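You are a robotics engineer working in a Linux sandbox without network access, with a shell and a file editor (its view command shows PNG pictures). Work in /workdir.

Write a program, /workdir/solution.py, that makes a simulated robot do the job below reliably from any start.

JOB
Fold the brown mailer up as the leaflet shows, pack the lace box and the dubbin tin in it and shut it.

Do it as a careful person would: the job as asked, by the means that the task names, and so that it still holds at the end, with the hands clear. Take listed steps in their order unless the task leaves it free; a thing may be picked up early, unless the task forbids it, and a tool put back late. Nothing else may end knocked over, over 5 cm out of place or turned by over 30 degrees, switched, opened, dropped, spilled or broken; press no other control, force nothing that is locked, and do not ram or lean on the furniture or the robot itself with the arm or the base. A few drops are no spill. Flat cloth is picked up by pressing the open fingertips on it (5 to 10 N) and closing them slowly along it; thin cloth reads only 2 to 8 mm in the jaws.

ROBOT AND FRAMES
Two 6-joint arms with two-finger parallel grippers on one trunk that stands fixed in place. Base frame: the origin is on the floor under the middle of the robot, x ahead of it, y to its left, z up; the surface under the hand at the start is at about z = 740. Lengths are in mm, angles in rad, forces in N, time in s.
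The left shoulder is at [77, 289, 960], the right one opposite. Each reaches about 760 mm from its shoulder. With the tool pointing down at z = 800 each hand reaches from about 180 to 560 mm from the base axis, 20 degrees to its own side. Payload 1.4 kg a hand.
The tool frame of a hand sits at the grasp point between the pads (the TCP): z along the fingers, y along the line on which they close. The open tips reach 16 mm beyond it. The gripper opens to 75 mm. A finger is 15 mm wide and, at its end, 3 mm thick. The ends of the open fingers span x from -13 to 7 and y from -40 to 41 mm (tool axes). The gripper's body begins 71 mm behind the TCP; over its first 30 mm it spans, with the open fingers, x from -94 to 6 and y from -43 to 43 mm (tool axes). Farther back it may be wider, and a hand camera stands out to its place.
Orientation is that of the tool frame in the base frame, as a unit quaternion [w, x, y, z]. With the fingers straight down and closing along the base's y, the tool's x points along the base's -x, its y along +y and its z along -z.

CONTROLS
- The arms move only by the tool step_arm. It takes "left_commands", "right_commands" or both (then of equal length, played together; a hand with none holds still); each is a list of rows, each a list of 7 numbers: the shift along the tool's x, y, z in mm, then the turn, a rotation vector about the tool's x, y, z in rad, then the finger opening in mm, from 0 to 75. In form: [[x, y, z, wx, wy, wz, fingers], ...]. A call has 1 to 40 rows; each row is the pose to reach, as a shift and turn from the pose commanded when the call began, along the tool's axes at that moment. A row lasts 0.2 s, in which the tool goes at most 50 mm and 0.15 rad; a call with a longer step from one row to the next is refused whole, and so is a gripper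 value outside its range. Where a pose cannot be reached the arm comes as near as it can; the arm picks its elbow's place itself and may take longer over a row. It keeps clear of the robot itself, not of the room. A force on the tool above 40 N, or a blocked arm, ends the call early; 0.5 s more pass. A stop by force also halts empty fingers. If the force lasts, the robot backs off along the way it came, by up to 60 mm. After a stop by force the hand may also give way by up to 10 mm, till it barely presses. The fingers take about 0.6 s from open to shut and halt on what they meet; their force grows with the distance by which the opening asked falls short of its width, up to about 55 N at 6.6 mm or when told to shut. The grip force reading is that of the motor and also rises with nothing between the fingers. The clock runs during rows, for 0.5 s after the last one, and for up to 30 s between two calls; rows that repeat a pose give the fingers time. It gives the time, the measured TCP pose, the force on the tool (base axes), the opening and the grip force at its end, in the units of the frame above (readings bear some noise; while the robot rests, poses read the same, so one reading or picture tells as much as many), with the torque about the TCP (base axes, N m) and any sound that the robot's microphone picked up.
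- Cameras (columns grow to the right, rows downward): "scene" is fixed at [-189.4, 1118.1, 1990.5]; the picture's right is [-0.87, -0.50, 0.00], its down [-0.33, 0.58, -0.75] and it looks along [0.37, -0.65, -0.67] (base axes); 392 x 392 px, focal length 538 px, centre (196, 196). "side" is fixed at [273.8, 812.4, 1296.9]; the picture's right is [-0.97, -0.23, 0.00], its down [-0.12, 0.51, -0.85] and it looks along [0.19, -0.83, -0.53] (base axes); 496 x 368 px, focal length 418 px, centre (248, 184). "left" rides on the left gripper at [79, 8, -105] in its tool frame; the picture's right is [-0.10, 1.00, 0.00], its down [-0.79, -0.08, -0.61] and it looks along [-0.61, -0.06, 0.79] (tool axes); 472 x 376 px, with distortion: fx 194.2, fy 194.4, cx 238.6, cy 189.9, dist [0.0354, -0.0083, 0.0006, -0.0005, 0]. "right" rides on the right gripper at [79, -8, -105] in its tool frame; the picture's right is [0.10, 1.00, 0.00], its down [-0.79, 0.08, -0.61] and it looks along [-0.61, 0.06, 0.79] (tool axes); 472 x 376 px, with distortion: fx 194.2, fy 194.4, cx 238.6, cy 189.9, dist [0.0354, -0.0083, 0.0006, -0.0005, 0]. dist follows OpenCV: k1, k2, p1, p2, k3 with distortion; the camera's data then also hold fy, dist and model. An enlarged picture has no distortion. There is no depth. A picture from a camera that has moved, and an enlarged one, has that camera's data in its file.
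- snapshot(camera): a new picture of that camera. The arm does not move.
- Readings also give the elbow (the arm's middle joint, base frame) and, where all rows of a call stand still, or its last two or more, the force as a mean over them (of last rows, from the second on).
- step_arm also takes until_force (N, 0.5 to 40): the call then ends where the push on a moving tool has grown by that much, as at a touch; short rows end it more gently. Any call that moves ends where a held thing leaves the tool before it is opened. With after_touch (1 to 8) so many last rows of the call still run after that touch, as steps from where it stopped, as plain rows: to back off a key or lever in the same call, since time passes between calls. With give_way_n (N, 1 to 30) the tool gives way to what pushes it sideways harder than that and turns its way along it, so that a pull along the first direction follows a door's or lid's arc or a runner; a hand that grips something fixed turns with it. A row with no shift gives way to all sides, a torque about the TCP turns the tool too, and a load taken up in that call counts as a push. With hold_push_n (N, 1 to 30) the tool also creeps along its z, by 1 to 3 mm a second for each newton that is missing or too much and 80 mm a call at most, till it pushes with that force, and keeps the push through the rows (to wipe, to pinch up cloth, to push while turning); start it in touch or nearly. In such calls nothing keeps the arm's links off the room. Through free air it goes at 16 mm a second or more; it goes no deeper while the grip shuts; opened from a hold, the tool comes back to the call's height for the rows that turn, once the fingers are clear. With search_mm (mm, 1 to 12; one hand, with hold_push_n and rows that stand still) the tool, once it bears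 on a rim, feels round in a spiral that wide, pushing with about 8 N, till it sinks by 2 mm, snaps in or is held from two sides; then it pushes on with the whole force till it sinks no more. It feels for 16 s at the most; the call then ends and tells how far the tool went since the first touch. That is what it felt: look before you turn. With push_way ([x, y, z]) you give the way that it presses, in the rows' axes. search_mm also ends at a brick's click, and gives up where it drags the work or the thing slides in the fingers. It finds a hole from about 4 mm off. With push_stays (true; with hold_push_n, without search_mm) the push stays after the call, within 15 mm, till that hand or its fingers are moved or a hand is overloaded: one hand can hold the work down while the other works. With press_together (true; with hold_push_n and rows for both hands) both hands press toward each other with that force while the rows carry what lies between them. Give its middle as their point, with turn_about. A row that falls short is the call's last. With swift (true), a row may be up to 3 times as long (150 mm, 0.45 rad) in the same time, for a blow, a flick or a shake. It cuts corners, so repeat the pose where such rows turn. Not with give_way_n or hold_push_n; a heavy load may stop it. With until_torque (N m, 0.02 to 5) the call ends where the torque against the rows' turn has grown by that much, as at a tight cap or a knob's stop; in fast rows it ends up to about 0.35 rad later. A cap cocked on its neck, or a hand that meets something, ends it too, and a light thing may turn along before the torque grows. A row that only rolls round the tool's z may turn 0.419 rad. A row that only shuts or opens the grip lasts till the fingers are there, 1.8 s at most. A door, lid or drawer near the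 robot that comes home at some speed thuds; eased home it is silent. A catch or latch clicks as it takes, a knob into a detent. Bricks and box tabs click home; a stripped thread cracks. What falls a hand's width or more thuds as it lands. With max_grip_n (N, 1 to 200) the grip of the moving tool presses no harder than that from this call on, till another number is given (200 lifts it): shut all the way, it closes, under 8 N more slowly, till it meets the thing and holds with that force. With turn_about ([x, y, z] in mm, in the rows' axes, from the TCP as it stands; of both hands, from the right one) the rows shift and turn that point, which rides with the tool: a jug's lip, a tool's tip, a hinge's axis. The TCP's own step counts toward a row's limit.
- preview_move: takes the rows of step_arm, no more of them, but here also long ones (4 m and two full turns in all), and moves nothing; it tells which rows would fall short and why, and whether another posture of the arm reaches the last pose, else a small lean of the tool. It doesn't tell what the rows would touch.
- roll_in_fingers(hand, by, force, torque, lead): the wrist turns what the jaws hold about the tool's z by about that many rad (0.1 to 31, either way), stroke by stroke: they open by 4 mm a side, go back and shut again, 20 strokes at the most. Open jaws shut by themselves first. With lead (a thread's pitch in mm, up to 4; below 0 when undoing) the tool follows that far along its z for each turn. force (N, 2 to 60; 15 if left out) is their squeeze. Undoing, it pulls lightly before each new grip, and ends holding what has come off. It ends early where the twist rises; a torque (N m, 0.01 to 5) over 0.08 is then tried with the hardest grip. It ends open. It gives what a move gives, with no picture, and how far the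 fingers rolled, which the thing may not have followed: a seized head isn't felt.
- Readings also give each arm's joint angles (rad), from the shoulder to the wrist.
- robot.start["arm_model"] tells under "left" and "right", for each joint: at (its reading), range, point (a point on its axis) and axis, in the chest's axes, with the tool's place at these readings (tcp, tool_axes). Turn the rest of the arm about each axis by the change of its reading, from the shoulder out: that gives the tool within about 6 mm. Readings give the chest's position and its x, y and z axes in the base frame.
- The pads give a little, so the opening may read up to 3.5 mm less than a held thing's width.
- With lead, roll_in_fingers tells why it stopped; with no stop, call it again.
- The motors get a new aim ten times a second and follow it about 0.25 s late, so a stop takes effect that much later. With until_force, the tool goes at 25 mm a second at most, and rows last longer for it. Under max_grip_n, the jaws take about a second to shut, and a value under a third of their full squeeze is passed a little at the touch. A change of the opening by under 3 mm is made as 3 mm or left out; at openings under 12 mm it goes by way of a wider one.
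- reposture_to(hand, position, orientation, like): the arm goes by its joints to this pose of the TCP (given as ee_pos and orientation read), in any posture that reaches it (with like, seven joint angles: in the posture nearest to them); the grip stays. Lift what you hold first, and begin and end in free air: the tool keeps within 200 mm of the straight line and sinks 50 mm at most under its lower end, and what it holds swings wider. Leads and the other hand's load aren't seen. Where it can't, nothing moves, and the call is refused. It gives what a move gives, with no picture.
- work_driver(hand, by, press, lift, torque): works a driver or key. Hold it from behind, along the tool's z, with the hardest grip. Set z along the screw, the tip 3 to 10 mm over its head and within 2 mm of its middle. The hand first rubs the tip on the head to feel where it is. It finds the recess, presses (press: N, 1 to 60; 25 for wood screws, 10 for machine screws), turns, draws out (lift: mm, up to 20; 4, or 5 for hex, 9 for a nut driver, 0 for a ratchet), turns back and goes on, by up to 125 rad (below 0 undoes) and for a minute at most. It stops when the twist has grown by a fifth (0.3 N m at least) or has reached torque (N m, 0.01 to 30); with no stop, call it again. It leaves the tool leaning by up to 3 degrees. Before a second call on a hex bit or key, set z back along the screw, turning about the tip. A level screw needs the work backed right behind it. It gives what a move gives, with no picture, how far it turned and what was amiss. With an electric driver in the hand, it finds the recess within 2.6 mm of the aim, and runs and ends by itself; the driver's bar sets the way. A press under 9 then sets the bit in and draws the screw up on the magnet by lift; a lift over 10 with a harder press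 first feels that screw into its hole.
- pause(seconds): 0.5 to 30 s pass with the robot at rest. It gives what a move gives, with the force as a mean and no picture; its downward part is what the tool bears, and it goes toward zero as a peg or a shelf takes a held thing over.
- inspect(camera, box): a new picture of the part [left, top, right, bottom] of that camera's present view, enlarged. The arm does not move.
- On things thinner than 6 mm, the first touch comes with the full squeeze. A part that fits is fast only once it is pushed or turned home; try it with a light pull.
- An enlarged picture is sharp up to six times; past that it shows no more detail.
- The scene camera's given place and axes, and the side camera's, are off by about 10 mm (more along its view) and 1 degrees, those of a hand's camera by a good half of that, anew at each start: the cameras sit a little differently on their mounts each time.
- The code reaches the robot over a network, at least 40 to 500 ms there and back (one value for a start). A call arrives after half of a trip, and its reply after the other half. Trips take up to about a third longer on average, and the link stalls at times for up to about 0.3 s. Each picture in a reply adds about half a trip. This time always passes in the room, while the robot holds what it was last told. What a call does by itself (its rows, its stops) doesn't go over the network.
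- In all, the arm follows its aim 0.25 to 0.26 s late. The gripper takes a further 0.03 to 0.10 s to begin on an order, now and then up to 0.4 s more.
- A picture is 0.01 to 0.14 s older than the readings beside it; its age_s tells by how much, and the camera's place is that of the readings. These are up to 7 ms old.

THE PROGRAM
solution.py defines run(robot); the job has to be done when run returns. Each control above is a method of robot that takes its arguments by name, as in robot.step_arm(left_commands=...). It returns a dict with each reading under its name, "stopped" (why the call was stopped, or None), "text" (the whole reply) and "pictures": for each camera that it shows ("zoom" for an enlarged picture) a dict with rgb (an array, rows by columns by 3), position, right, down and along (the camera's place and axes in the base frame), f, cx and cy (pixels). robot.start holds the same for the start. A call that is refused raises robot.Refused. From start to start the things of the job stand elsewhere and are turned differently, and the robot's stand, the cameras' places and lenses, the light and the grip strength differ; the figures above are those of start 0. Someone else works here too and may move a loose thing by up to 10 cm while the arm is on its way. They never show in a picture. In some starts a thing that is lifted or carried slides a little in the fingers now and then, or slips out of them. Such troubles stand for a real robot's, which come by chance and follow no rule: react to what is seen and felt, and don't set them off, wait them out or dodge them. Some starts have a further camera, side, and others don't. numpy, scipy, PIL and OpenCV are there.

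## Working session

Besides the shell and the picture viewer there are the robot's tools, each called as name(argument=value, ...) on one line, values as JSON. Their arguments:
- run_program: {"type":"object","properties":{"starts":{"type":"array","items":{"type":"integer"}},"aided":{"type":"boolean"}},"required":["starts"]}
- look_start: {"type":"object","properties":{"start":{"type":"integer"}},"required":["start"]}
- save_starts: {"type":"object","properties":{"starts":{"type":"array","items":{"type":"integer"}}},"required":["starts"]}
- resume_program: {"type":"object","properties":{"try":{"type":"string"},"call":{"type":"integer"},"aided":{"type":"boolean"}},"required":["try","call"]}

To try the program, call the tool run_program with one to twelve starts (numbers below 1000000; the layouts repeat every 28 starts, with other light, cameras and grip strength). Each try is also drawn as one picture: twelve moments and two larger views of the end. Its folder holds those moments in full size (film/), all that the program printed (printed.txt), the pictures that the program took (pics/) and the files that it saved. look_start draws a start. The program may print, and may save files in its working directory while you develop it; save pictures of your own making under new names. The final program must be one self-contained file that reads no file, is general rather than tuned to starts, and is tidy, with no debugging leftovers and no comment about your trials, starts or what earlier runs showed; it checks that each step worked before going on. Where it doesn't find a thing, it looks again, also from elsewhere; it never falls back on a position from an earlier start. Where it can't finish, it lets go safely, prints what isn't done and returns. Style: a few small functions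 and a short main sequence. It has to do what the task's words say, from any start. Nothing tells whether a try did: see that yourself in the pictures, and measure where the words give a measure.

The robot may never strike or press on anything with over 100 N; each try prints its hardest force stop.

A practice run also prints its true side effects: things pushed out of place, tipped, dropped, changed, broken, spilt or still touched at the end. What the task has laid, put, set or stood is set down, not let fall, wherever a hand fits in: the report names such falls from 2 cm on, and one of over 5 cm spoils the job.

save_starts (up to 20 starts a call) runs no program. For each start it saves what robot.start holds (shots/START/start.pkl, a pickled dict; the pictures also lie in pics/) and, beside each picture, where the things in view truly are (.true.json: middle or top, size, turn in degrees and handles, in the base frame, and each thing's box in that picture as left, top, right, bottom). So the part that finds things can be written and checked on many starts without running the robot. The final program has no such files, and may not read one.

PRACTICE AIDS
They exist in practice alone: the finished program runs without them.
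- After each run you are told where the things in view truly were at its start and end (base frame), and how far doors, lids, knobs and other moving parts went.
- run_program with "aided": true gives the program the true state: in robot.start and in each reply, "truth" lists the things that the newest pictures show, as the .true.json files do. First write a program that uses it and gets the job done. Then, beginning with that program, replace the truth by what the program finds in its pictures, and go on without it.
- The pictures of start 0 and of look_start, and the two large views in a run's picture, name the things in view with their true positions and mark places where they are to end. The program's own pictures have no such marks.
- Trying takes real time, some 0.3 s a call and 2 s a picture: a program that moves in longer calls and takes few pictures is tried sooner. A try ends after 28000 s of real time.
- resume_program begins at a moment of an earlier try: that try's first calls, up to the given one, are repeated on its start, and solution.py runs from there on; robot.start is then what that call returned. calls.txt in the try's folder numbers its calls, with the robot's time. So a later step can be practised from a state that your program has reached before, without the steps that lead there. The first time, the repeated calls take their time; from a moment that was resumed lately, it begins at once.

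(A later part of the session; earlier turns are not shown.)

```bash
cd /workdir; cat src/a_geom.py src/b_arm.py src/c_vis.py src/d_card.py
```

```text
import cv2
import numpy as np
from scipy.ndimage import map_coordinates
from scipy.optimize import least_squares
from scipy.spatial.transform import Rotation

inv, norm = np.linalg.inv, np.linalg.norm


class Failed(Exception):
    """A step that could not be completed."""


# ---------------------------------------------------------------- poses

def pose(p=(0, 0, 0), R=np.eye(3)):
    T = np.eye(4)
    T[:3, :3], T[:3, 3] = R, p
    return T


def rot(v):
    return cv2.Rodrigues(np.array(v, float))[0]


def rotvec(R):
    return Rotation.from_matrix(R).as_rotvec()


def rx(deg):
    return rot([np.radians(deg), 0, 0])


def ry(deg):
    return rot([0, np.radians(deg), 0])


def rz(deg):
    return rot([0, 0, np.radians(deg)])


def apply(T, P):
    return np.asarray(P, float) @ T[:3, :3].T + T[:3, 3]


def twist(x):
    """A small displacement: three shifts in mm and three turns in degrees."""
    return pose(x[:3], rot(np.radians(x[3:6])))


def untwist(T):
    return np.r_[T[:3, 3], np.degrees(rotvec(T[:3, :3]))]


def between(A, B, t):
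    return pose(A[:3, 3] + t * (B[:3, 3] - A[:3, 3]), A[:3, :3] @ rot(t * rotvec(A[:3, :3].T @ B[:3, :3])))


def heading(T):
    return np.degrees(np.arctan2(T[1, 0], T[0, 0]))


def wrap(deg):
    return (deg + 180) % 360 - 180


# ---------------------------------------------------------------- arms

SIDE = {'left': 1, 'right': -1}
OTHER = {'left': 'right', 'right': 'left'}
Q_LOW = np.array([-2.58, -1.535, .035, -1.535, .035, -2.059])
Q_HIGH = np.array([3.02, 2.059, 3.054, 1.535, 3.106, 2.059])
MASSES = [(1, (0, 0, 132), 1.47), (2, (-54, 0, 121), .98), (3, (-54, 0, 58), .47), (4, (0, 0, 5), .4), (5, (0, 0, 60), .75)]
SOFTNESS = np.array([.0038, .004, .0035, .056, .05, .05])
FLEX = np.radians([.05, .05, .05, .4, .4, .4])
DOWN = np.diag([-1., 1, -1])
TIP = pose((0, 0, 16))


def joint_axes(s):
    return np.array([(0, 0, -s), (0, 1, 0), (0, 1, 0), (0, 1, 0), (-s, 0, 0), (0, 0, -s)], float)


def links(s, q):
    """The frames of the six links and of the TCP; s is 1 for the left arm and -1 for the right."""
    places = [(60, 300 * s, 960), (20, 0, 0), (0, 0, 264), (-60, 0, 245), (0, 0, 74), (0, 0, 0)]
    T, out = np.eye(4), []
    for p, axis, angle in zip(places, joint_axes(s), q - [0, 0, 0, 0, np.pi / 2, 0]):
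        T = T @ pose(p, rot(axis * angle))
        out.append(T)
    return out + [T @ pose((44, 0, 166.6))]


def solve_joints(s, T):
    """The joint angles for a TCP pose, and their margin in rad (negative where it is out of reach)."""
    R = T[:3, :3]
    w = T[:3, 3] - R @ [44, 0, 166.6] - [60, 300 * s, 960]
    azimuth = np.arctan2(w[1], w[0])
    Z = rot([0, 0, -azimuth])
    w, z = Z @ w, Z @ R[:, 2]
    pitch, yaw = np.arctan2(z[0], z[2]) % (2 * np.pi), np.arcsin(np.clip(z[1], -1, 1))
    r, u, fore = w[0] - 74 * np.sin(pitch) - 20, w[2] - 74 * np.cos(pitch), np.hypot(60, 245)
    c = (r * r + u * u - 264 ** 2 - fore ** 2) / (2 * 264 * fore)
    bend = np.arccos(np.clip(c, -1, 1))
    shoulder = np.arctan2(r, u) - np.arctan2(fore * np.sin(bend), 264 + fore * np.cos(bend))
    elbow = bend + np.arctan2(60, 245)
    M = (rot([0, pitch, 0]) @ rot([-yaw, 0, 0])).T @ Z @ R
    q = np.array([-s * azimuth, shoulder, elbow, pitch - shoulder - elbow, np.pi / 2 + s * yaw, -s * np.arctan2(M[1, 0], M[0, 0])])
    return q, min((q - Q_LOW).min(), (Q_HIGH - q).min(), bend - .3 if c < 1 else .7 - c)


def gravity_torque(s, q):
    L = links(s, q)
    weights = np.array([[*apply(L[k], p), 1] for k, p, _ in MASSES]) * np.array([[m] for *_, m in MASSES])
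    beyond = np.cumsum(weights[::-1], 0)[::-1]
    torque = np.zeros(6)
    for j in range(1, 5):
        x, y, _ = beyond[j - 1, :3] - beyond[j - 1, 3] * L[j][:3, 3]
        torque[j] = L[j][:3, :3] @ joint_axes(s)[j] @ [-y, x, 0] * 9.81e-3
    return torque


class Arm:
    """One arm with its errors: joint zeros (6), camera mount (6), foot (3) and sag (2)."""
    SPREAD = np.array([2.] * 6 + [4, 6, 7, 1.5, 1.5, 2.] + [3, 6, 1.5] + [.02, .2])

    def __init__(self, name, start):
        self.name, self.s, self.errors = name, SIDE[name], np.zeros(17)
        self.given_mount = inv(self.read(start)) @ camera_pose(start['pictures'][name])
        self.command, self.gap = self.read(start), start[name + '_finger_gap']

    def read(self, reply):
        w, x, y, z = reply[self.name + '_orientation']
        return pose(reply[self.name + '_ee_pos'], Rotation.from_quat([x, y, z, w]).as_matrix())

    def joints(self, reply):
        return np.delete(np.array(reply[self.name + '_joint angles'], float), 2)

    def bend(self, q, e):
        give = np.repeat([.05 + e[15], .5 + e[16]], 3)
        return np.radians(e[:6] + give * gravity_torque(self.s, q))

    def true(self, q, e=None):
        """Where the fingertips really are at these joint readings."""
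        e = self.errors if e is None else e
        return pose(e[12:15]) @ links(self.s, q + self.bend(q, e))[-1] @ TIP

    def mount(self, e=None):
        """The camera in the fingertip frame."""
        return inv(TIP) @ self.given_mount @ twist((self.errors if e is None else e)[6:12])

    def solve(self, T):
        """The joint readings that put the fingertips at T, and their margin."""
        q, margin = solve_joints(self.s, pose(-self.errors[12:15]) @ T @ inv(TIP))
        q = q - self.bend(q, self.errors)
        return q, min(margin, (q - Q_LOW).min(), (Q_HIGH - q).min())

    def aim(self, T):
        q, margin = self.solve(T)
        if margin < 0:
            raise Failed(f'the {self.name} hand cannot reach {np.round(T[:3, 3])} {np.round(q, 2)}')
        return links(self.s, q)[-1]

    def torques(self, q, force, point=(0, 0, 0)):
        L = links(self.s, q)
        tip = apply(L[-1] @ TIP, point)
        return np.array([L[j][:3, :3] @ axis @ np.cross(tip - L[j][:3, 3], force) for j, axis in enumerate(joint_axes(self.s))]) / 1000

    def pressing(self, T, force, point=(0, 0, 0)):
        """The pose to ask for so that the soft arm, with its fingertips at T, presses with this force at a point of them."""
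        q = self.solve(T)[0]
        return self.true(q + SOFTNESS * self.torques(q, force, point))

    def target(self):
        return self.true(solve_joints(self.s, self.command)[0])

    def swing(self, A, B):
        """A path from A to B that is straight in the joints."""
        a, b = self.solve(A)[0], self.solve(B)[0]
        return [self.true(a + (b - a) * t) for t in np.linspace(0, 1, int(abs(a - b).max() / .1) + 2)[1:-1]] + [B]


def spaced(A, path, step, turn):
    out = []
    for B in path:
        n = int(max(norm(B[:3, 3] - A[:3, 3]) / step, norm(rotvec(A[:3, :3].T @ B[:3, :3])) / turn) - 1e-6) + 1
        out += [between(A, B, (k + 1) / n) for k in range(n)]
        A = B
    return out


class Rig:
    """Both arms, moved by the true poses of their fingertips."""

    def __init__(self, robot):
        self.robot, self.reply, self.clicks = robot, robot.start, 0
        self.arms = {h: Arm(h, robot.start) for h in SIDE}

    def at(self, h):
        arm, q = self.arms[h], self.arms[h].joints(self.reply)
        return arm.true(q + FLEX * arm.torques(q, self.force(h)))

    def force(self, h):
        return np.array(self.reply[h + '_contact_force'])

    def move(self, paths, gaps=None, step=30, turn=.12, rest=0, **options):
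        """Plays paths (hand: pose or list of poses) together; returns why the robot stopped, if it did."""
        rows = {}
        for h in {**paths, **(gaps or {})}:
            arm, path = self.arms[h], paths.get(h)
            arm.gap = (gaps or {}).get(h, arm.gap)
            path = [] if path is None else spaced(arm.target(), path if isinstance(path, list) else [path], step, turn)
            rows[h] = [arm.aim(T) for T in path] or [arm.command]
        n = max(map(len, rows.values())) + rest
        for k in range(0, n, 40):
            if self.play({h: (r + r[-1:] * n)[k:min(n, k + 40)] for h, r in rows.items()}, options):
                return self.reply['stopped']

    def play(self, rows, options):
        commands = {}
        for h, path in rows.items():
            steps = [inv(self.arms[h].command) @ T for T in path]
            commands[h + '_commands'] = [np.r_[T[:3, 3], rotvec(T[:3, :3]), self.arms[h].gap].tolist() for T in steps]
        self.reply = self.robot.step_arm(**commands, **options)
        self.clicks += str(self.reply.get('heard')).count('click')
        for h, arm in self.arms.items():
            arm.command = arm.read(self.reply) if self.reply['stopped'] else rows.get(h, [arm.command])[-1]
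        return self.reply['stopped']

    def look(self, camera):
        """A new picture; that of a hand's camera carries the arm's joint readings."""
        picture = self.robot.snapshot(camera=camera)['pictures'][camera]
        if camera in SIDE:
            picture.update(hand=camera, joints=self.arms[camera].joints(self.reply))
        return picture

    def eye(self, picture, e=None):
        """Where the camera of this picture really was."""
        if 'hand' not in picture:
            return camera_pose(picture)
        arm = self.arms[picture['hand']]
        return arm.true(picture['joints'], e) @ arm.mount(e)


# ---------------------------------------------------------------- the flat blank and the cameras

TABLE, CARD = 740., 3.
HALF = np.array([
    (0, -111), (7, -113.5), (10.5, -121.7), (95, -121.7), (95, -120), (125, -118), (150, -103.5), (150, -66), (146, -62),
    (98, -62), (98, -60.3), (161.5, -60.3), (161.5, -56.8), (229, -53.8), (229, -43), (232, -42), (232, -22), (229, -21),
    (229, 21), (232, 22), (232, 42), (229, 43), (229, 53.8), (161.5, 56.8), (161.5, 60.3), (98, 60.3), (98, 62), (146, 62),
    (150, 66), (150, 103.5), (125, 118), (95, 120), (88, 123), (101, 128.5), (113, 137.5), (128, 153.5), (141, 173),
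    (141, 212), (88, 229), (87.5, 236.4), (82, 236.4), (82, 275), (80, 283), (76, 289), (70, 292.5), (63, 293.5), (0, 293.5)])
OUTLINE = np.vstack([HALF, (HALF * [-1, 1])[-2:0:-1]])


def camera_pose(c):
    return pose(c['position'], Rotation.from_matrix(np.c_[c['right'], c['down'], c['along']]).as_matrix())


def pixels(c, P):
    """Projects points given in the camera's frame."""
    z = np.maximum(P[..., 2], 1.)
    x, y = P[..., 0] / z, P[..., 1] / z
    if 'dist' in c:
        k, r = c['dist'], np.minimum(x * x + y * y, 3.)
        g = 1 + k[0] * r + k[1] * r * r
        x, y = x * g + 2 * k[2] * x * y + k[3] * (r + 2 * x * x), y * g + k[2] * (r + 2 * y * y) + 2 * k[3] * x * y
    return np.stack([c['f'] * x + c['cx'] - .5, c.get('fy', c['f']) * y + c['cy'] - .5], -1)


def sample(image, u):
    return map_coordinates(image, [u[..., 1], u[..., 0]], order=1, cval=np.nan)


def shades(c):
    """How brown (above 0) or teal (below 0) each pixel is, and its red level."""
    if 'shades' not in c:
        rgb = cv2.GaussianBlur(c['rgb'].astype(np.float32), (0, 0), .6)
        c['shades'] = (rgb[..., 0] - rgb[..., 1]) / (rgb.sum(2) + 20), rgb[..., 0]
    return c['shades']


def rim(polygon, step=4.):
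    """Points along the longer edges of a polygon, with their outward normals."""
    P, N = [], []
    for a, b in zip(polygon, np.roll(polygon, -1, 0)):
        length = norm(b - a)
        if length >= 8:
            n = int(length / step)
            P += [[*(a + (b - a) * (k + .5) / n), 0] for k in range(n)]
            N += [[(b - a)[1] / length, (a - b)[0] / length, 0]] * n
    return np.array(P), np.array(N)


def across(c, X, P, along, out, reach):
    """Short pixel lines across a model's edge: their middles, directions, offsets and points."""
    u = pixels(c, apply(X, P))
    t = pixels(c, apply(X, P + along)) - u
    n = np.c_[t[:, 1], -t[:, 0]] / (norm(t, axis=1)[:, None] + 1e-9)
    n *= np.sign(((pixels(c, apply(X, P + out)) - u) * n).sum(1))[:, None]
    s = np.arange(-reach - 4, reach + 4.1, .5)
    return u, n, s[8:-8], u[:, None] + n[:, None] * s[None, :, None]


def peak(d, s):
    """The offset and height of the top of each row of d."""
    d = np.nan_to_num(d)
    i, k = np.arange(len(d)), np.clip(d.argmax(1), 1, d.shape[1] - 2)
    a, b, c = d[i, k - 1], d[i, k], d[i, k + 1]
    return s[k] + .25 * np.clip((a - c) / np.minimum(a - 2 * b + c, -1e-6), -1, 1), b


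def card_edges(c, X, P, N, reach):
    """Where the picture turns from card to table across these edge points."""
    u, n, s, lines = across(c, X, P, np.cross([0, 0, 1], N), N, reach)
    hue, red = (sample(m, lines) for m in shades(c))
    drop = np.where((hue[:, 2:-14] > .02) & (hue[:, 16:] < -.05), 1 - red[:, 9:-7] / red[:, 7:-9], 0)
    offset, height = peak(drop, s)
    ok = (height > .08) & (apply(X, P)[:, 2] > 20)
    return P[ok], (u + n * offset[:, None])[ok], n[ok]


def edge_misses(c, X, edges):
    P, found, n = edges
    return ((pixels(c, apply(X, P)) - found) * n).sum(1)


def fit_outline(c, X, reaches=(26, 20, 14, 10, 6, 4, 3, 2)):
    """Refines X, the flat blank in the camera's frame; also gives the weight matrix of its error."""
    P, N = rim(OUTLINE)
    P, N = (v[(abs(abs(P[:, 1]) - 61) > 2) | (abs(P[:, 0]) > 150)] for v in (P, N))
    for reach in reaches:
        edges = card_edges(c, X, P, N, reach)
        if len(edges[0]) < 70:
            return None
        hold = np.repeat([reach * .1 if reach > 5 else .02, .05], 3)
        fit = least_squares(lambda x: np.r_[edge_misses(c, twist(x) @ X, edges), x * hold], np.zeros(6), loss='cauchy', f_scale=reach / 5)
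        X = twist(fit.x) @ X
    if np.median(abs(fit.fun[:-6])) > .5:
        return None
    spread = inv(fit.jac.T @ fit.jac) * 1.5 ** 2 + np.diag([.6, .6, .6, .15, .15, .15]) ** 2
    return X, np.linalg.cholesky(inv(spread)).T


def finger_edges(arm, pictures):
    """The outline of the open fingers in the hand's pictures, which ties the camera to the fingertips."""
    c = pictures[0]
    green = cv2.GaussianBlur(np.mean([p['rgb'][..., 1] for p in pictures], 0), (0, 0), .6)
    z = np.r_[np.arange(-24., -3, 2), np.arange(-62., -31, 2)]
    side = np.c_[0 * z + 6, 37.5 + np.interp(z, [-68, -27, 0], [24.4, 7.4, 3.1]), z]
    slope = np.c_[0 * z, np.where(z > -27, -.16, -.41), 0 * z + 1]
    P = np.vstack([side, [(6, 39.2, .3)] * 6])
    along = np.vstack([slope, [(0, 1, 0)] * 6])
    out = np.array([(0, 1, 0)] * len(z) + [(0, 0, 1)] * 6)
    P, along, out = (np.vstack([v, v * [1, -1, 1]]) for v in (P, along, out))
    X = inv(arm.mount())
    for reach in (24, 16, 10, 5, 3):
        u, n, s, lines = across(c, X, P, along, out, reach)
        g = sample(green, lines)
        offset, height = peak((g[:, 10:-6] - g[:, 6:-10]) / g[:, 6:-10], s)
        ok = (height > .1) & ((out[:, 2] == 0) | (reach < 12))
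        edges = P[ok], (u + n * offset[:, None])[ok], n[ok]
        fit = least_squares(lambda x: np.r_[edge_misses(c, twist(x) @ X, edges), x * np.repeat([.1, .5], 3)], np.zeros(6), loss='cauchy', f_scale=reach / 5)
        X = twist(fit.x) @ X
    return edges


def on_table(x):
    """The mailer's frame from its place and heading: x to its right, y to its back, z up from the top of its floor."""
    return pose((x[0], x[1], TABLE + CARD), rz(x[2]))


def calibrate(rig, views, M):
    """Fits both arms' errors and the blank's place to views (picture, blank in the camera, weight)."""
    own = {h: [v[0] for v in views if v[0]['hand'] == h] for h in SIDE}
    fingers = {h: finger_edges(rig.arms[h], own[h]) for h in SIDE}

    def misses(x):
        e = {'left': x[3:20], 'right': x[20:]}
        out = [W @ untwist(inv(rig.eye(c, e[c['hand']])) @ on_table(x) @ inv(X)) for c, X, W in views]
        for h, arm in rig.arms.items():
            out += [e[h] / Arm.SPREAD, edge_misses(own[h][0], inv(arm.mount(e[h])), fingers[h])]
        return np.concatenate(out)

    fit = least_squares(misses, np.r_[M[:2, 3], heading(M), np.zeros(34)], loss='soft_l1', f_scale=1.5, ftol=1e-4)
    rig.arms['left'].errors, rig.arms['right'].errors = fit.x[3:20], fit.x[20:]
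    return on_table(fit.x), np.sqrt((fit.fun[:6 * len(views)].reshape(-1, 6) ** 2).mean(1))


def hand(h, p, lean=0., tip=0., roll=0.):
    """A fingertip pose, written for the right hand (the left is its mirror image) with x to the right and y ahead.
    At rest the fingers point down and the camera faces the robot. roll swings the camera to the hand's own side,
    then tip points the fingers away from the robot and lean points them at the middle."""
    s = -SIDE[h]
    return pose((s * p[0], p[1], p[2]), ry(s * lean) @ rx(tip) @ rz(s * roll + 90) @ DOWN)


# ---------------------------------------------------------------- the mailer's panels

def panels():
    """Each panel's parent, a point of its crease, its way outward and its outline, all on the flat blank."""
    def whole(half):
        return half + [(-x, y) for x, y in half[::-1]]

    out = {'floor': (None, (0, 0), (0, 1), whole([(98, -59), (98, 59)])),
           'front': ('floor', (0, -59), (0, -1), whole([(10.5, -121.7), (95, -121.7), (95, -59)])),
           'back': ('floor', (0, 59), (0, 1), whole([(95, 59), (95, 122)])),
           'lid': ('back', (0, 122), (0, 1), whole([(87.5, 122), (87.5, 236.4)])),
           'tuck': ('lid', (0, 236.4), (0, 1), whole([(82, 236.4), (82, 275), (76, 289), (63, 293.5)]))}
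    ear = [(95, 62), (146, 62), (150, 66), (150, 103.5), (125, 118), (95, 120)]
    for h, s in SIDE.items():
        for name, parent, shape in (
                ('outer', 'floor', [(98.3, -60.3), (161.3, -60.3), (161.3, 60.3), (98.3, 60.3)]),
                ('top', h + ' outer', [(161.3, -56.8), (168.1, -56.8), (168.1, 56.8), (161.3, 56.8)]),
                ('inner', h + ' top', [(168.1, -56.5), (229, -53.8), (229, 53.8), (168.1, 56.5)]),
                ('front ear', 'front', [(x, -y) for x, y in ear[::-1]]), ('back ear', 'back', ear),
                ('wing', 'lid', [(87.3, 123), (101, 128.5), (113, 137.5), (128, 153.5), (141, 173), (141, 212), (87.3, 229)])):
            out[f'{h} {name}'] = (parent, (-s * shape[0][0], 0), (-s, 0), [(-s * x, y) for x, y in shape])
    return out


PANELS = panels()


def folded(name, angles):
    """The move that takes a panel from the flat blank to its place at these crease angles."""
    parent, point, way, _ = PANELS[name]
    if parent is None:
        return np.eye(4)
    crease = pose((*point, -CARD / 2))
    turn = rot(np.radians(angles.get(name, 0.)) * np.array([way[1], -way[0], 0]))
    return folded(parent, angles) @ crease @ pose(R=turn) @ inv(crease)
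```

```bash
cd /workdir; cat src/e_see.py src/f_bench.py
```

```text
# ---------------------------------------------------------------- seeing the part-folded mailer

def counterclockwise(polygon):
    P = np.array(polygon, float)
    return P if cv2.contourArea(P.astype(np.float32), True) > 0 else P[::-1]


RIMS = {name: rim(counterclockwise(panel[3])) for name, panel in PANELS.items()}
CORNERS = {name: np.array([(x, y, z) for x, y in panel[3] for z in (0, -CARD)]) for name, panel in PANELS.items()}


def covered(c, X, angles):
    """The pixels that the mailer would cover, X being its frame as seen from the camera."""
    mask = np.zeros(c['rgb'].shape[:2], np.uint8)
    for name in PANELS:
        P = apply(X @ folded(name, angles), np.vstack([CORNERS[name], RIMS[name][0][::6]]))
        P = P[P[:, 2] > 15]
        if len(P) > 2:
            cv2.fillConvexPoly(mask, cv2.convexHull((pixels(c, P) * 8).astype(np.int32)), 1, shift=3)
    return mask


def silhouette(c, X, angles, reach, near):
    """For each panel, the rim points that stand against the table, and where the picture shows them."""
    mask, out = covered(c, X, angles), {}
    tint = cv2.GaussianBlur(c['rgb'][..., 0].astype(np.float32) - c['rgb'][..., 1], (0, 0), .7)
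    for name, (P, N) in RIMS.items():
        Y, along = X @ folded(name, angles), np.cross([0, 0, 1], N)
        u, n, _, _ = across(c, Y, P, along, N, reach)
        P = P - np.outer(((pixels(c, apply(Y, P - [0, 0, CARD])) - u) * n).sum(1) > 0, [0, 0, CARD])
        u, n, s, lines = across(c, Y, P, along, N, reach)
        hue, t = sample(shades(c)[0], lines), sample(tint, lines)
        offset, height = peak(np.where((hue[:, 4:-12] > .02) & (hue[:, 13:-3] < -.05), t[:, 7:-9] - t[:, 9:-7], 0), s)
        ok = (height > 4) & (apply(Y, P)[:, 2] > 40) & (norm(apply(Y, P), axis=1) < near) & (sample(mask.astype(np.float32), u + 2.5 * n) < .5)
        if ok.any():
            out[name] = P[ok], (u + n * offset[:, None])[ok], n[ok]
    return out


def likeness(views, M, angles):
    """Card that the model covers, less table that it covers."""
    hues = [shades(c)[0][covered(c, inv(E) @ M, angles) > 0] for c, E in views]
    return sum((hue > .02).sum() - 2 * (hue < -.05).sum() for hue in hues)


def fit_mailer(views, M, angles, doubt, near=600):
    """Refines the mailer's place and the crease angles named in doubt (name: degrees) from views (picture, camera).
    Also gives the spread of the place, in mm at a corner of the floor."""
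    angles, names = dict(angles), list(doubt)
    for name in [name for name in names if doubt[name] > 10] * 2:
        tries = angles.get(name, 0) + np.linspace(-1, 1, 21) * 2 * doubt[name]
        angles[name] = max(tries, key=lambda a: likeness(views, M, {**angles, name: a}) - abs(a - tries[10]))
    x0 = np.r_[M[:2, 3], heading(M), [angles.get(name, 0) for name in names]]
    x, spread = x0, np.r_[10, 10, 5, [doubt[name] for name in names]]

    def misses(x, edges, scale):
        now = {**angles, **dict(zip(names, x[3:]))}
        off = [edge_misses(c, inv(E) @ on_table(x) @ folded(name, now), e) for (c, E), own in zip(views, edges) for name, e in own.items()]
        return np.concatenate([(x - x0) / spread] + [np.sign(r) * scale * np.sqrt(np.log1p((r / scale) ** 2)) for r in off])

    for reach in (16, 10, 6, 4, 3):
        edges = [silhouette(c, inv(E) @ on_table(x), {**angles, **dict(zip(names, x[3:]))}, reach, near) for c, E in views]
        fit = least_squares(misses, x, args=(edges, max(1, reach / 4)), bounds=(x0 - 3 * spread, x0 + 3 * spread), ftol=1e-3)
        x = fit.x
    variance = np.diag(np.linalg.pinv(fit.jac.T @ fit.jac)) * 9
    return on_table(x), {**angles, **dict(zip(names, x[3:]))}, np.sqrt(variance[:3] @ [1, 1, 4])


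CELL = 4.
GRID = np.stack(np.meshgrid(np.arange(80., 880, CELL), np.arange(-660., 760, CELL), indexing='ij'), -1)


def from_above(c, E, image, z=TABLE):
    """An image of this picture laid out on the grid of the table; zero where it doesn't show."""
    P = apply(inv(E), np.dstack([GRID, np.full(GRID.shape[:2], z)]))
    return np.nan_to_num(sample(image.astype(np.float32), pixels(c, P))) * (P[..., 2] > 40)


def search_blank(views):
    """The place at which the flat blank's shape best matches the views, and the share of it that agrees."""
    seen = np.clip(sum(from_above(c, E, 1. * (shades(c)[0] > .02) - (shades(c)[0] < -.05)) for c, E in views), -1, 1)
    seen, best = cv2.copyMakeBorder(seen.astype(np.float32), 82, 82, 82, 82, cv2.BORDER_CONSTANT), (0, None)
    for turn in range(-180, 180, 4):
        shape = np.zeros((165, 165), np.uint8)
        cv2.fillPoly(shape, [np.int32((OUTLINE @ rz(turn)[:2, :2].T / CELL + 82)[:, ::-1] * 8)], 1, shift=3)
        shape = 2. * shape - cv2.dilate(shape, np.ones((13, 13)))
        score = cv2.matchTemplate(seen, shape.astype(np.float32), cv2.TM_CCORR) / abs(shape).sum()
        if score.max() > best[0]:
            best = score.max(), on_table([*GRID.reshape(-1, 2)[score.argmax()], turn])
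    return best[1], best[0]


# ---------------------------------------------------------------- working on the mailer

class Bench(Rig):
    """The arms and the mailer. Places are measured from the middle of the mailer's floor, along those of its axes
    that point most nearly to the moving hand's own side (x) and away from the robot (y)."""

    def __init__(self, robot):
        super().__init__(robot)
        self.M, self.angles = None, {}

    @property
    def frame(self):
        return self.M @ pose(R=rz(-90 - 90 * round(heading(self.M) / 90)))

    def spot(self, h, p, tilt, force=(0, 0, 0), pad=0.):
        """The pose that puts the fingertips, or the pad this far outward of their middle, at p, pressing with this force."""
        point = np.array([0, pad * SIDE[h], 0])
        T = self.frame @ hand(h, p, *tilt) @ pose(-point)
        return self.arms[h].pressing(T, self.frame[:3, :3] @ (np.array(force) * [-SIDE[h], 1, 1]), point)

    def where(self, h, pad=0.):
        return apply(inv(self.frame) @ self.at(h), (0, pad * SIDE[h], 0)) * [-SIDE[h], 1, 1]

    def push(self, h):
        """The force with which the hand pushes."""
        return self.force(h) @ self.frame[:3, :3] * [SIDE[h], -1, -1]

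    def travel(self, poses, gaps=None):
        """Swings the hands through free air."""
        self.move({h: self.arms[h].swing(self.arms[h].target(), T) for h, T in poses.items()}, gaps, step=45, turn=.14)

    def rise(self, heights):
        self.move({h: pose((0, 0, up)) @ self.at(h) for h, up in heights.items()}, step=20)

    def hold(self, h, p, tilt, newtons, height=50, brace=0):
        """Comes down on the card and pins it to the table."""
        p = np.array([*p, 0.][:3])
        self.travel({h: self.spot(h, p + [0, 0, height], tilt)}, {h: 0})
        self.move({h: self.spot(h, p + [0, 0, 12], tilt)}, step=20)
        for n in np.arange(0, newtons + 10, 3.):
            self.move({h: self.spot(h, p + [0, 0, 3], tilt, (-brace * n / newtons, 0, -n))}, step=4)
            if -self.push(h)[2] > newtons - 2:
                break

    def lead(self, h, stages, near=3., most=12):
        """Leads the hand through stages (pose, gap), making up for the lag of the soft arm, unless it meets a firm stop."""
        lag = np.zeros(3)
        for T, gap in stages:
            for _ in range(3):
                self.move({h: pose(lag) @ T}, {h: gap}, step=8, turn=.08)
                miss = (T - self.at(h))[:3, 3]
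                if norm(self.push(h)) > most:
                    return False
                if norm(miss) < near:
                    break
                lag = np.clip(lag + .7 * miss, -14, 14)
            note(self, f'lead lag{lag}', h)  #dev
        return True

    def measure(self, hands, doubt=None, near=600):
        """Updates the mailer's place and the doubted crease angles from the hands' cameras."""
        pictures = [self.look(h) for h in hands]
        views = [(c, self.eye(c)) for c in pictures]
        self.M, self.angles, spread = fit_mailer(views, self.M, self.angles, doubt or {}, near)
        return spread


def pin(bench, h, p, up=0., force=(0, 0, 0)):
    """The leaning fingertip over the place p of the table, turned so that the hand stays in reach."""
    swing = SIDE[h] * np.clip((p[0] - 380) * .3, -45, 30)
    return bench.arms[h].pressing(on_table([*p[:2], swing - 90]) @ hand(h, (0, 0, up), 40), np.array(force))


def slide(bench, shift):
    """Slides the flat blank under one fingertip."""
    start = apply(bench.M, (0, 20, 0))
    h = 'left' if start[1] + shift[1] / 2 > 0 else 'right'
    line = start + np.outer(np.linspace(0, 1.1, int(norm(shift) / 10) + 2), [*shift, 0])
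    force = np.array([*(4 * shift / norm(shift)), -10])
    bench.travel({h: pin(bench, h, start, 40), OTHER[h]: lookout(bench, OTHER[h], 230)}, {h: 0})
    bench.move({h: [pin(bench, h, start, up) for up in (20, 6)] + [pin(bench, h, start, 0, (0, 0, -n)) for n in (1, 5, 10)] +
                [pin(bench, h, p, 0, force) for p in line] + [pin(bench, h, line[-1], 0, force * k) for k in (1, .6, .2)] +
                [pin(bench, h, line[-1], up) for up in (15, 50)]}, step=40)
    bench.M = pose((*shift, 0)) @ bench.M


def best_stroke(M, turn):
    """The hand and the arc along which it can turn the blank the farthest by pushing one of its edges."""
    P, N = rim(OUTLINE, 8)
    best = (0, 0)
    for p, n in zip(P, N):
        lever, start = np.sign(turn) * np.cross(n, p)[2], p + 12 * n
        if lever > 150 and cv2.pointPolygonTest(OUTLINE.astype(np.float32), tuple(start[:2]), True) < -11:
            arc = np.array([M[:3, 3] + rz(a) @ M[:3, :3] @ start for a in np.linspace(0, turn + 4 * np.sign(turn), int(abs(turn) / 3) + 3)])
            for h, s in SIDE.items():
                fine = (abs(arc[:, 0] - 385) < 178) & (s * (arc[:, 1] - M[1, 3]) > 70) & (norm(arc[:, :2] - [60, 300 * s], axis=1) < 540)
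                count = np.cumprod(fine).sum()
                if (count, lever) > best[:2]:
                    best = count, lever, h, arc[:count]
    return best[2:]


def swivel(bench, turn):
    """Turns the flat blank about one fingertip, which pins its middle, by pushing an edge with the other."""
    h, arc = best_stroke(bench.M, turn)
    o, middle = OTHER[h], bench.M[:3, 3]

    def at(p, up, force=(0, 0, 0)):
        T = on_table([*p[:2], -90]) @ hand(h, (0, 0, up), 8, np.clip((p[0] - 400) / 5, 0, 30), 35)
        return bench.arms[h].pressing(T, np.array(force))

    pull = np.gradient(arc, axis=0)
    pull = 3 * pull / norm(pull, axis=1)[:, None] - [0, 0, 3]
    pushes = [at(arc[0], up) for up in (25, 10, 2, -3)] + [at(p, -3, f) for p, f in zip(arc[[0, *range(len(arc))]], [(0, 0, -3), *pull])]
    pins = [pin(bench, o, middle, up) for up in (20, 6)] + [pin(bench, o, middle, 0, (0, 0, -n)) for n in np.minimum(7, 1 + 3 * np.arange(len(pushes) - 2))]
    bench.travel({h: at(arc[0], 50), o: pin(bench, o, middle, 40)}, {h: 0, o: 0})
    bench.move({h: pushes + [at(arc[-1], up) for up in (-3, -3, 10, 50)], o: pins + [pins[-1]] + [pin(bench, o, middle, up) for up in (0, 15, 50)]}, step=45)


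def lookout(bench, h, out=150):
    """A pose beside the mailer from which the hand's camera sees it."""
    x, y = np.clip(bench.M[:2, 3], [340, -60], [420, 120])
    return on_table([x, y, -90]) @ hand(h, (out, -30, 130), 15)


def find_blank(bench):
    bench.travel({h: lookout(bench, h) for h in SIDE})
    views = [(c, bench.eye(c)) for c in map(bench.look, SIDE)]
    bench.M = fit_mailer(views, search_blank(views)[0], {}, {})[0]


def lay_out(bench, place, note=lambda *a: 0):
    """Brings the flat blank to this place with its lid to the left."""
    for _ in range(14):
        shift, turn = place - bench.M[:2, 3], -heading(bench.M)
        if norm(shift) > (14 if abs(turn) < 5 else 35):
            slide(bench, shift)
        elif abs(turn) >= 5:
            swivel(bench, turn)
        else:
            return
        find_blank(bench); note(shift, turn)
    raise Failed('the blank would not slide into place')


def polar(hinge, r, angle, under=0., y=0.):
    """The point of a flap that is r from its hinge (x, z) and so far under it, and the way in which the flap rises."""
    s, c = np.sin(np.radians(angle)), np.cos(np.radians(angle))
    return np.array([hinge[0] + r * c + under * s, y, hinge[1] + r * s - under * c]), np.array([-s, 0, c])


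def prise(bench, h, hinge, edge, y, lean, push):
    """The pad of the outer finger pushes a flap's edge toward its hinge and carries it up, till it slips off."""
    def at(p, force=(0, 0, 0)):
        return bench.spot(h, p, (lean,), force, 37.5)

    def arc(angle):
        p, up = polar((hinge, low), edge - hinge, angle, y=y)
        return at(p, up * min(4, angle / 4) + np.array([-up[2], 0, up[0]]) * push * (1 - angle / 150))

    bench.travel({h: at((edge + 9, y, 45))}, {h: 75})
    bench.move({h: [at((edge + 9, y, z)) for z in (20, 8, 3, -1, -3, -5, -6)]}, rest=1)
    low = bench.where(h, 37.5)[2]
    bench.move({h: [at((edge, y, low), (-4, 0, -1)), at((edge, y, low), (-push, 0, -2))]}, step=5)
    for first in (0, 18, 36):
        bench.move({h: [arc(first + angle) for angle in (6, 12, 18)]}, step=3.5)
        p = bench.where(h, 37.5)
        print('   arc', first + 18, p, bench.push(h))  #dev
        if np.hypot(p[0] - hinge, p[2] - low) < edge - hinge - 12:
            break
    bench.move({h: [at(p + [2, 0, 0]), at((edge + 12, y, p[2] + 5)), at((edge + 20, y, 70))]}, step=15)


def raise_flap(bench, h, name, hinge, edge, y):
    """Creases a flap that lies flat, until the fingertips fit under it."""
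    for lean, push in [(8, 24), (30, 14)] * 3:
        prise(bench, h, hinge, edge, y, lean, push)
        bench.travel({h: bench.spot(h, (edge - 25, -10, 85), (40, 20))}, {h: 0})
        bench.angles[name] = 8
        seen(bench, (h,), {name: 11}, 260)  #dev
        if bench.angles[name] > 8:
            return
    raise Failed(f'the {name} flap would not come off the table')
```

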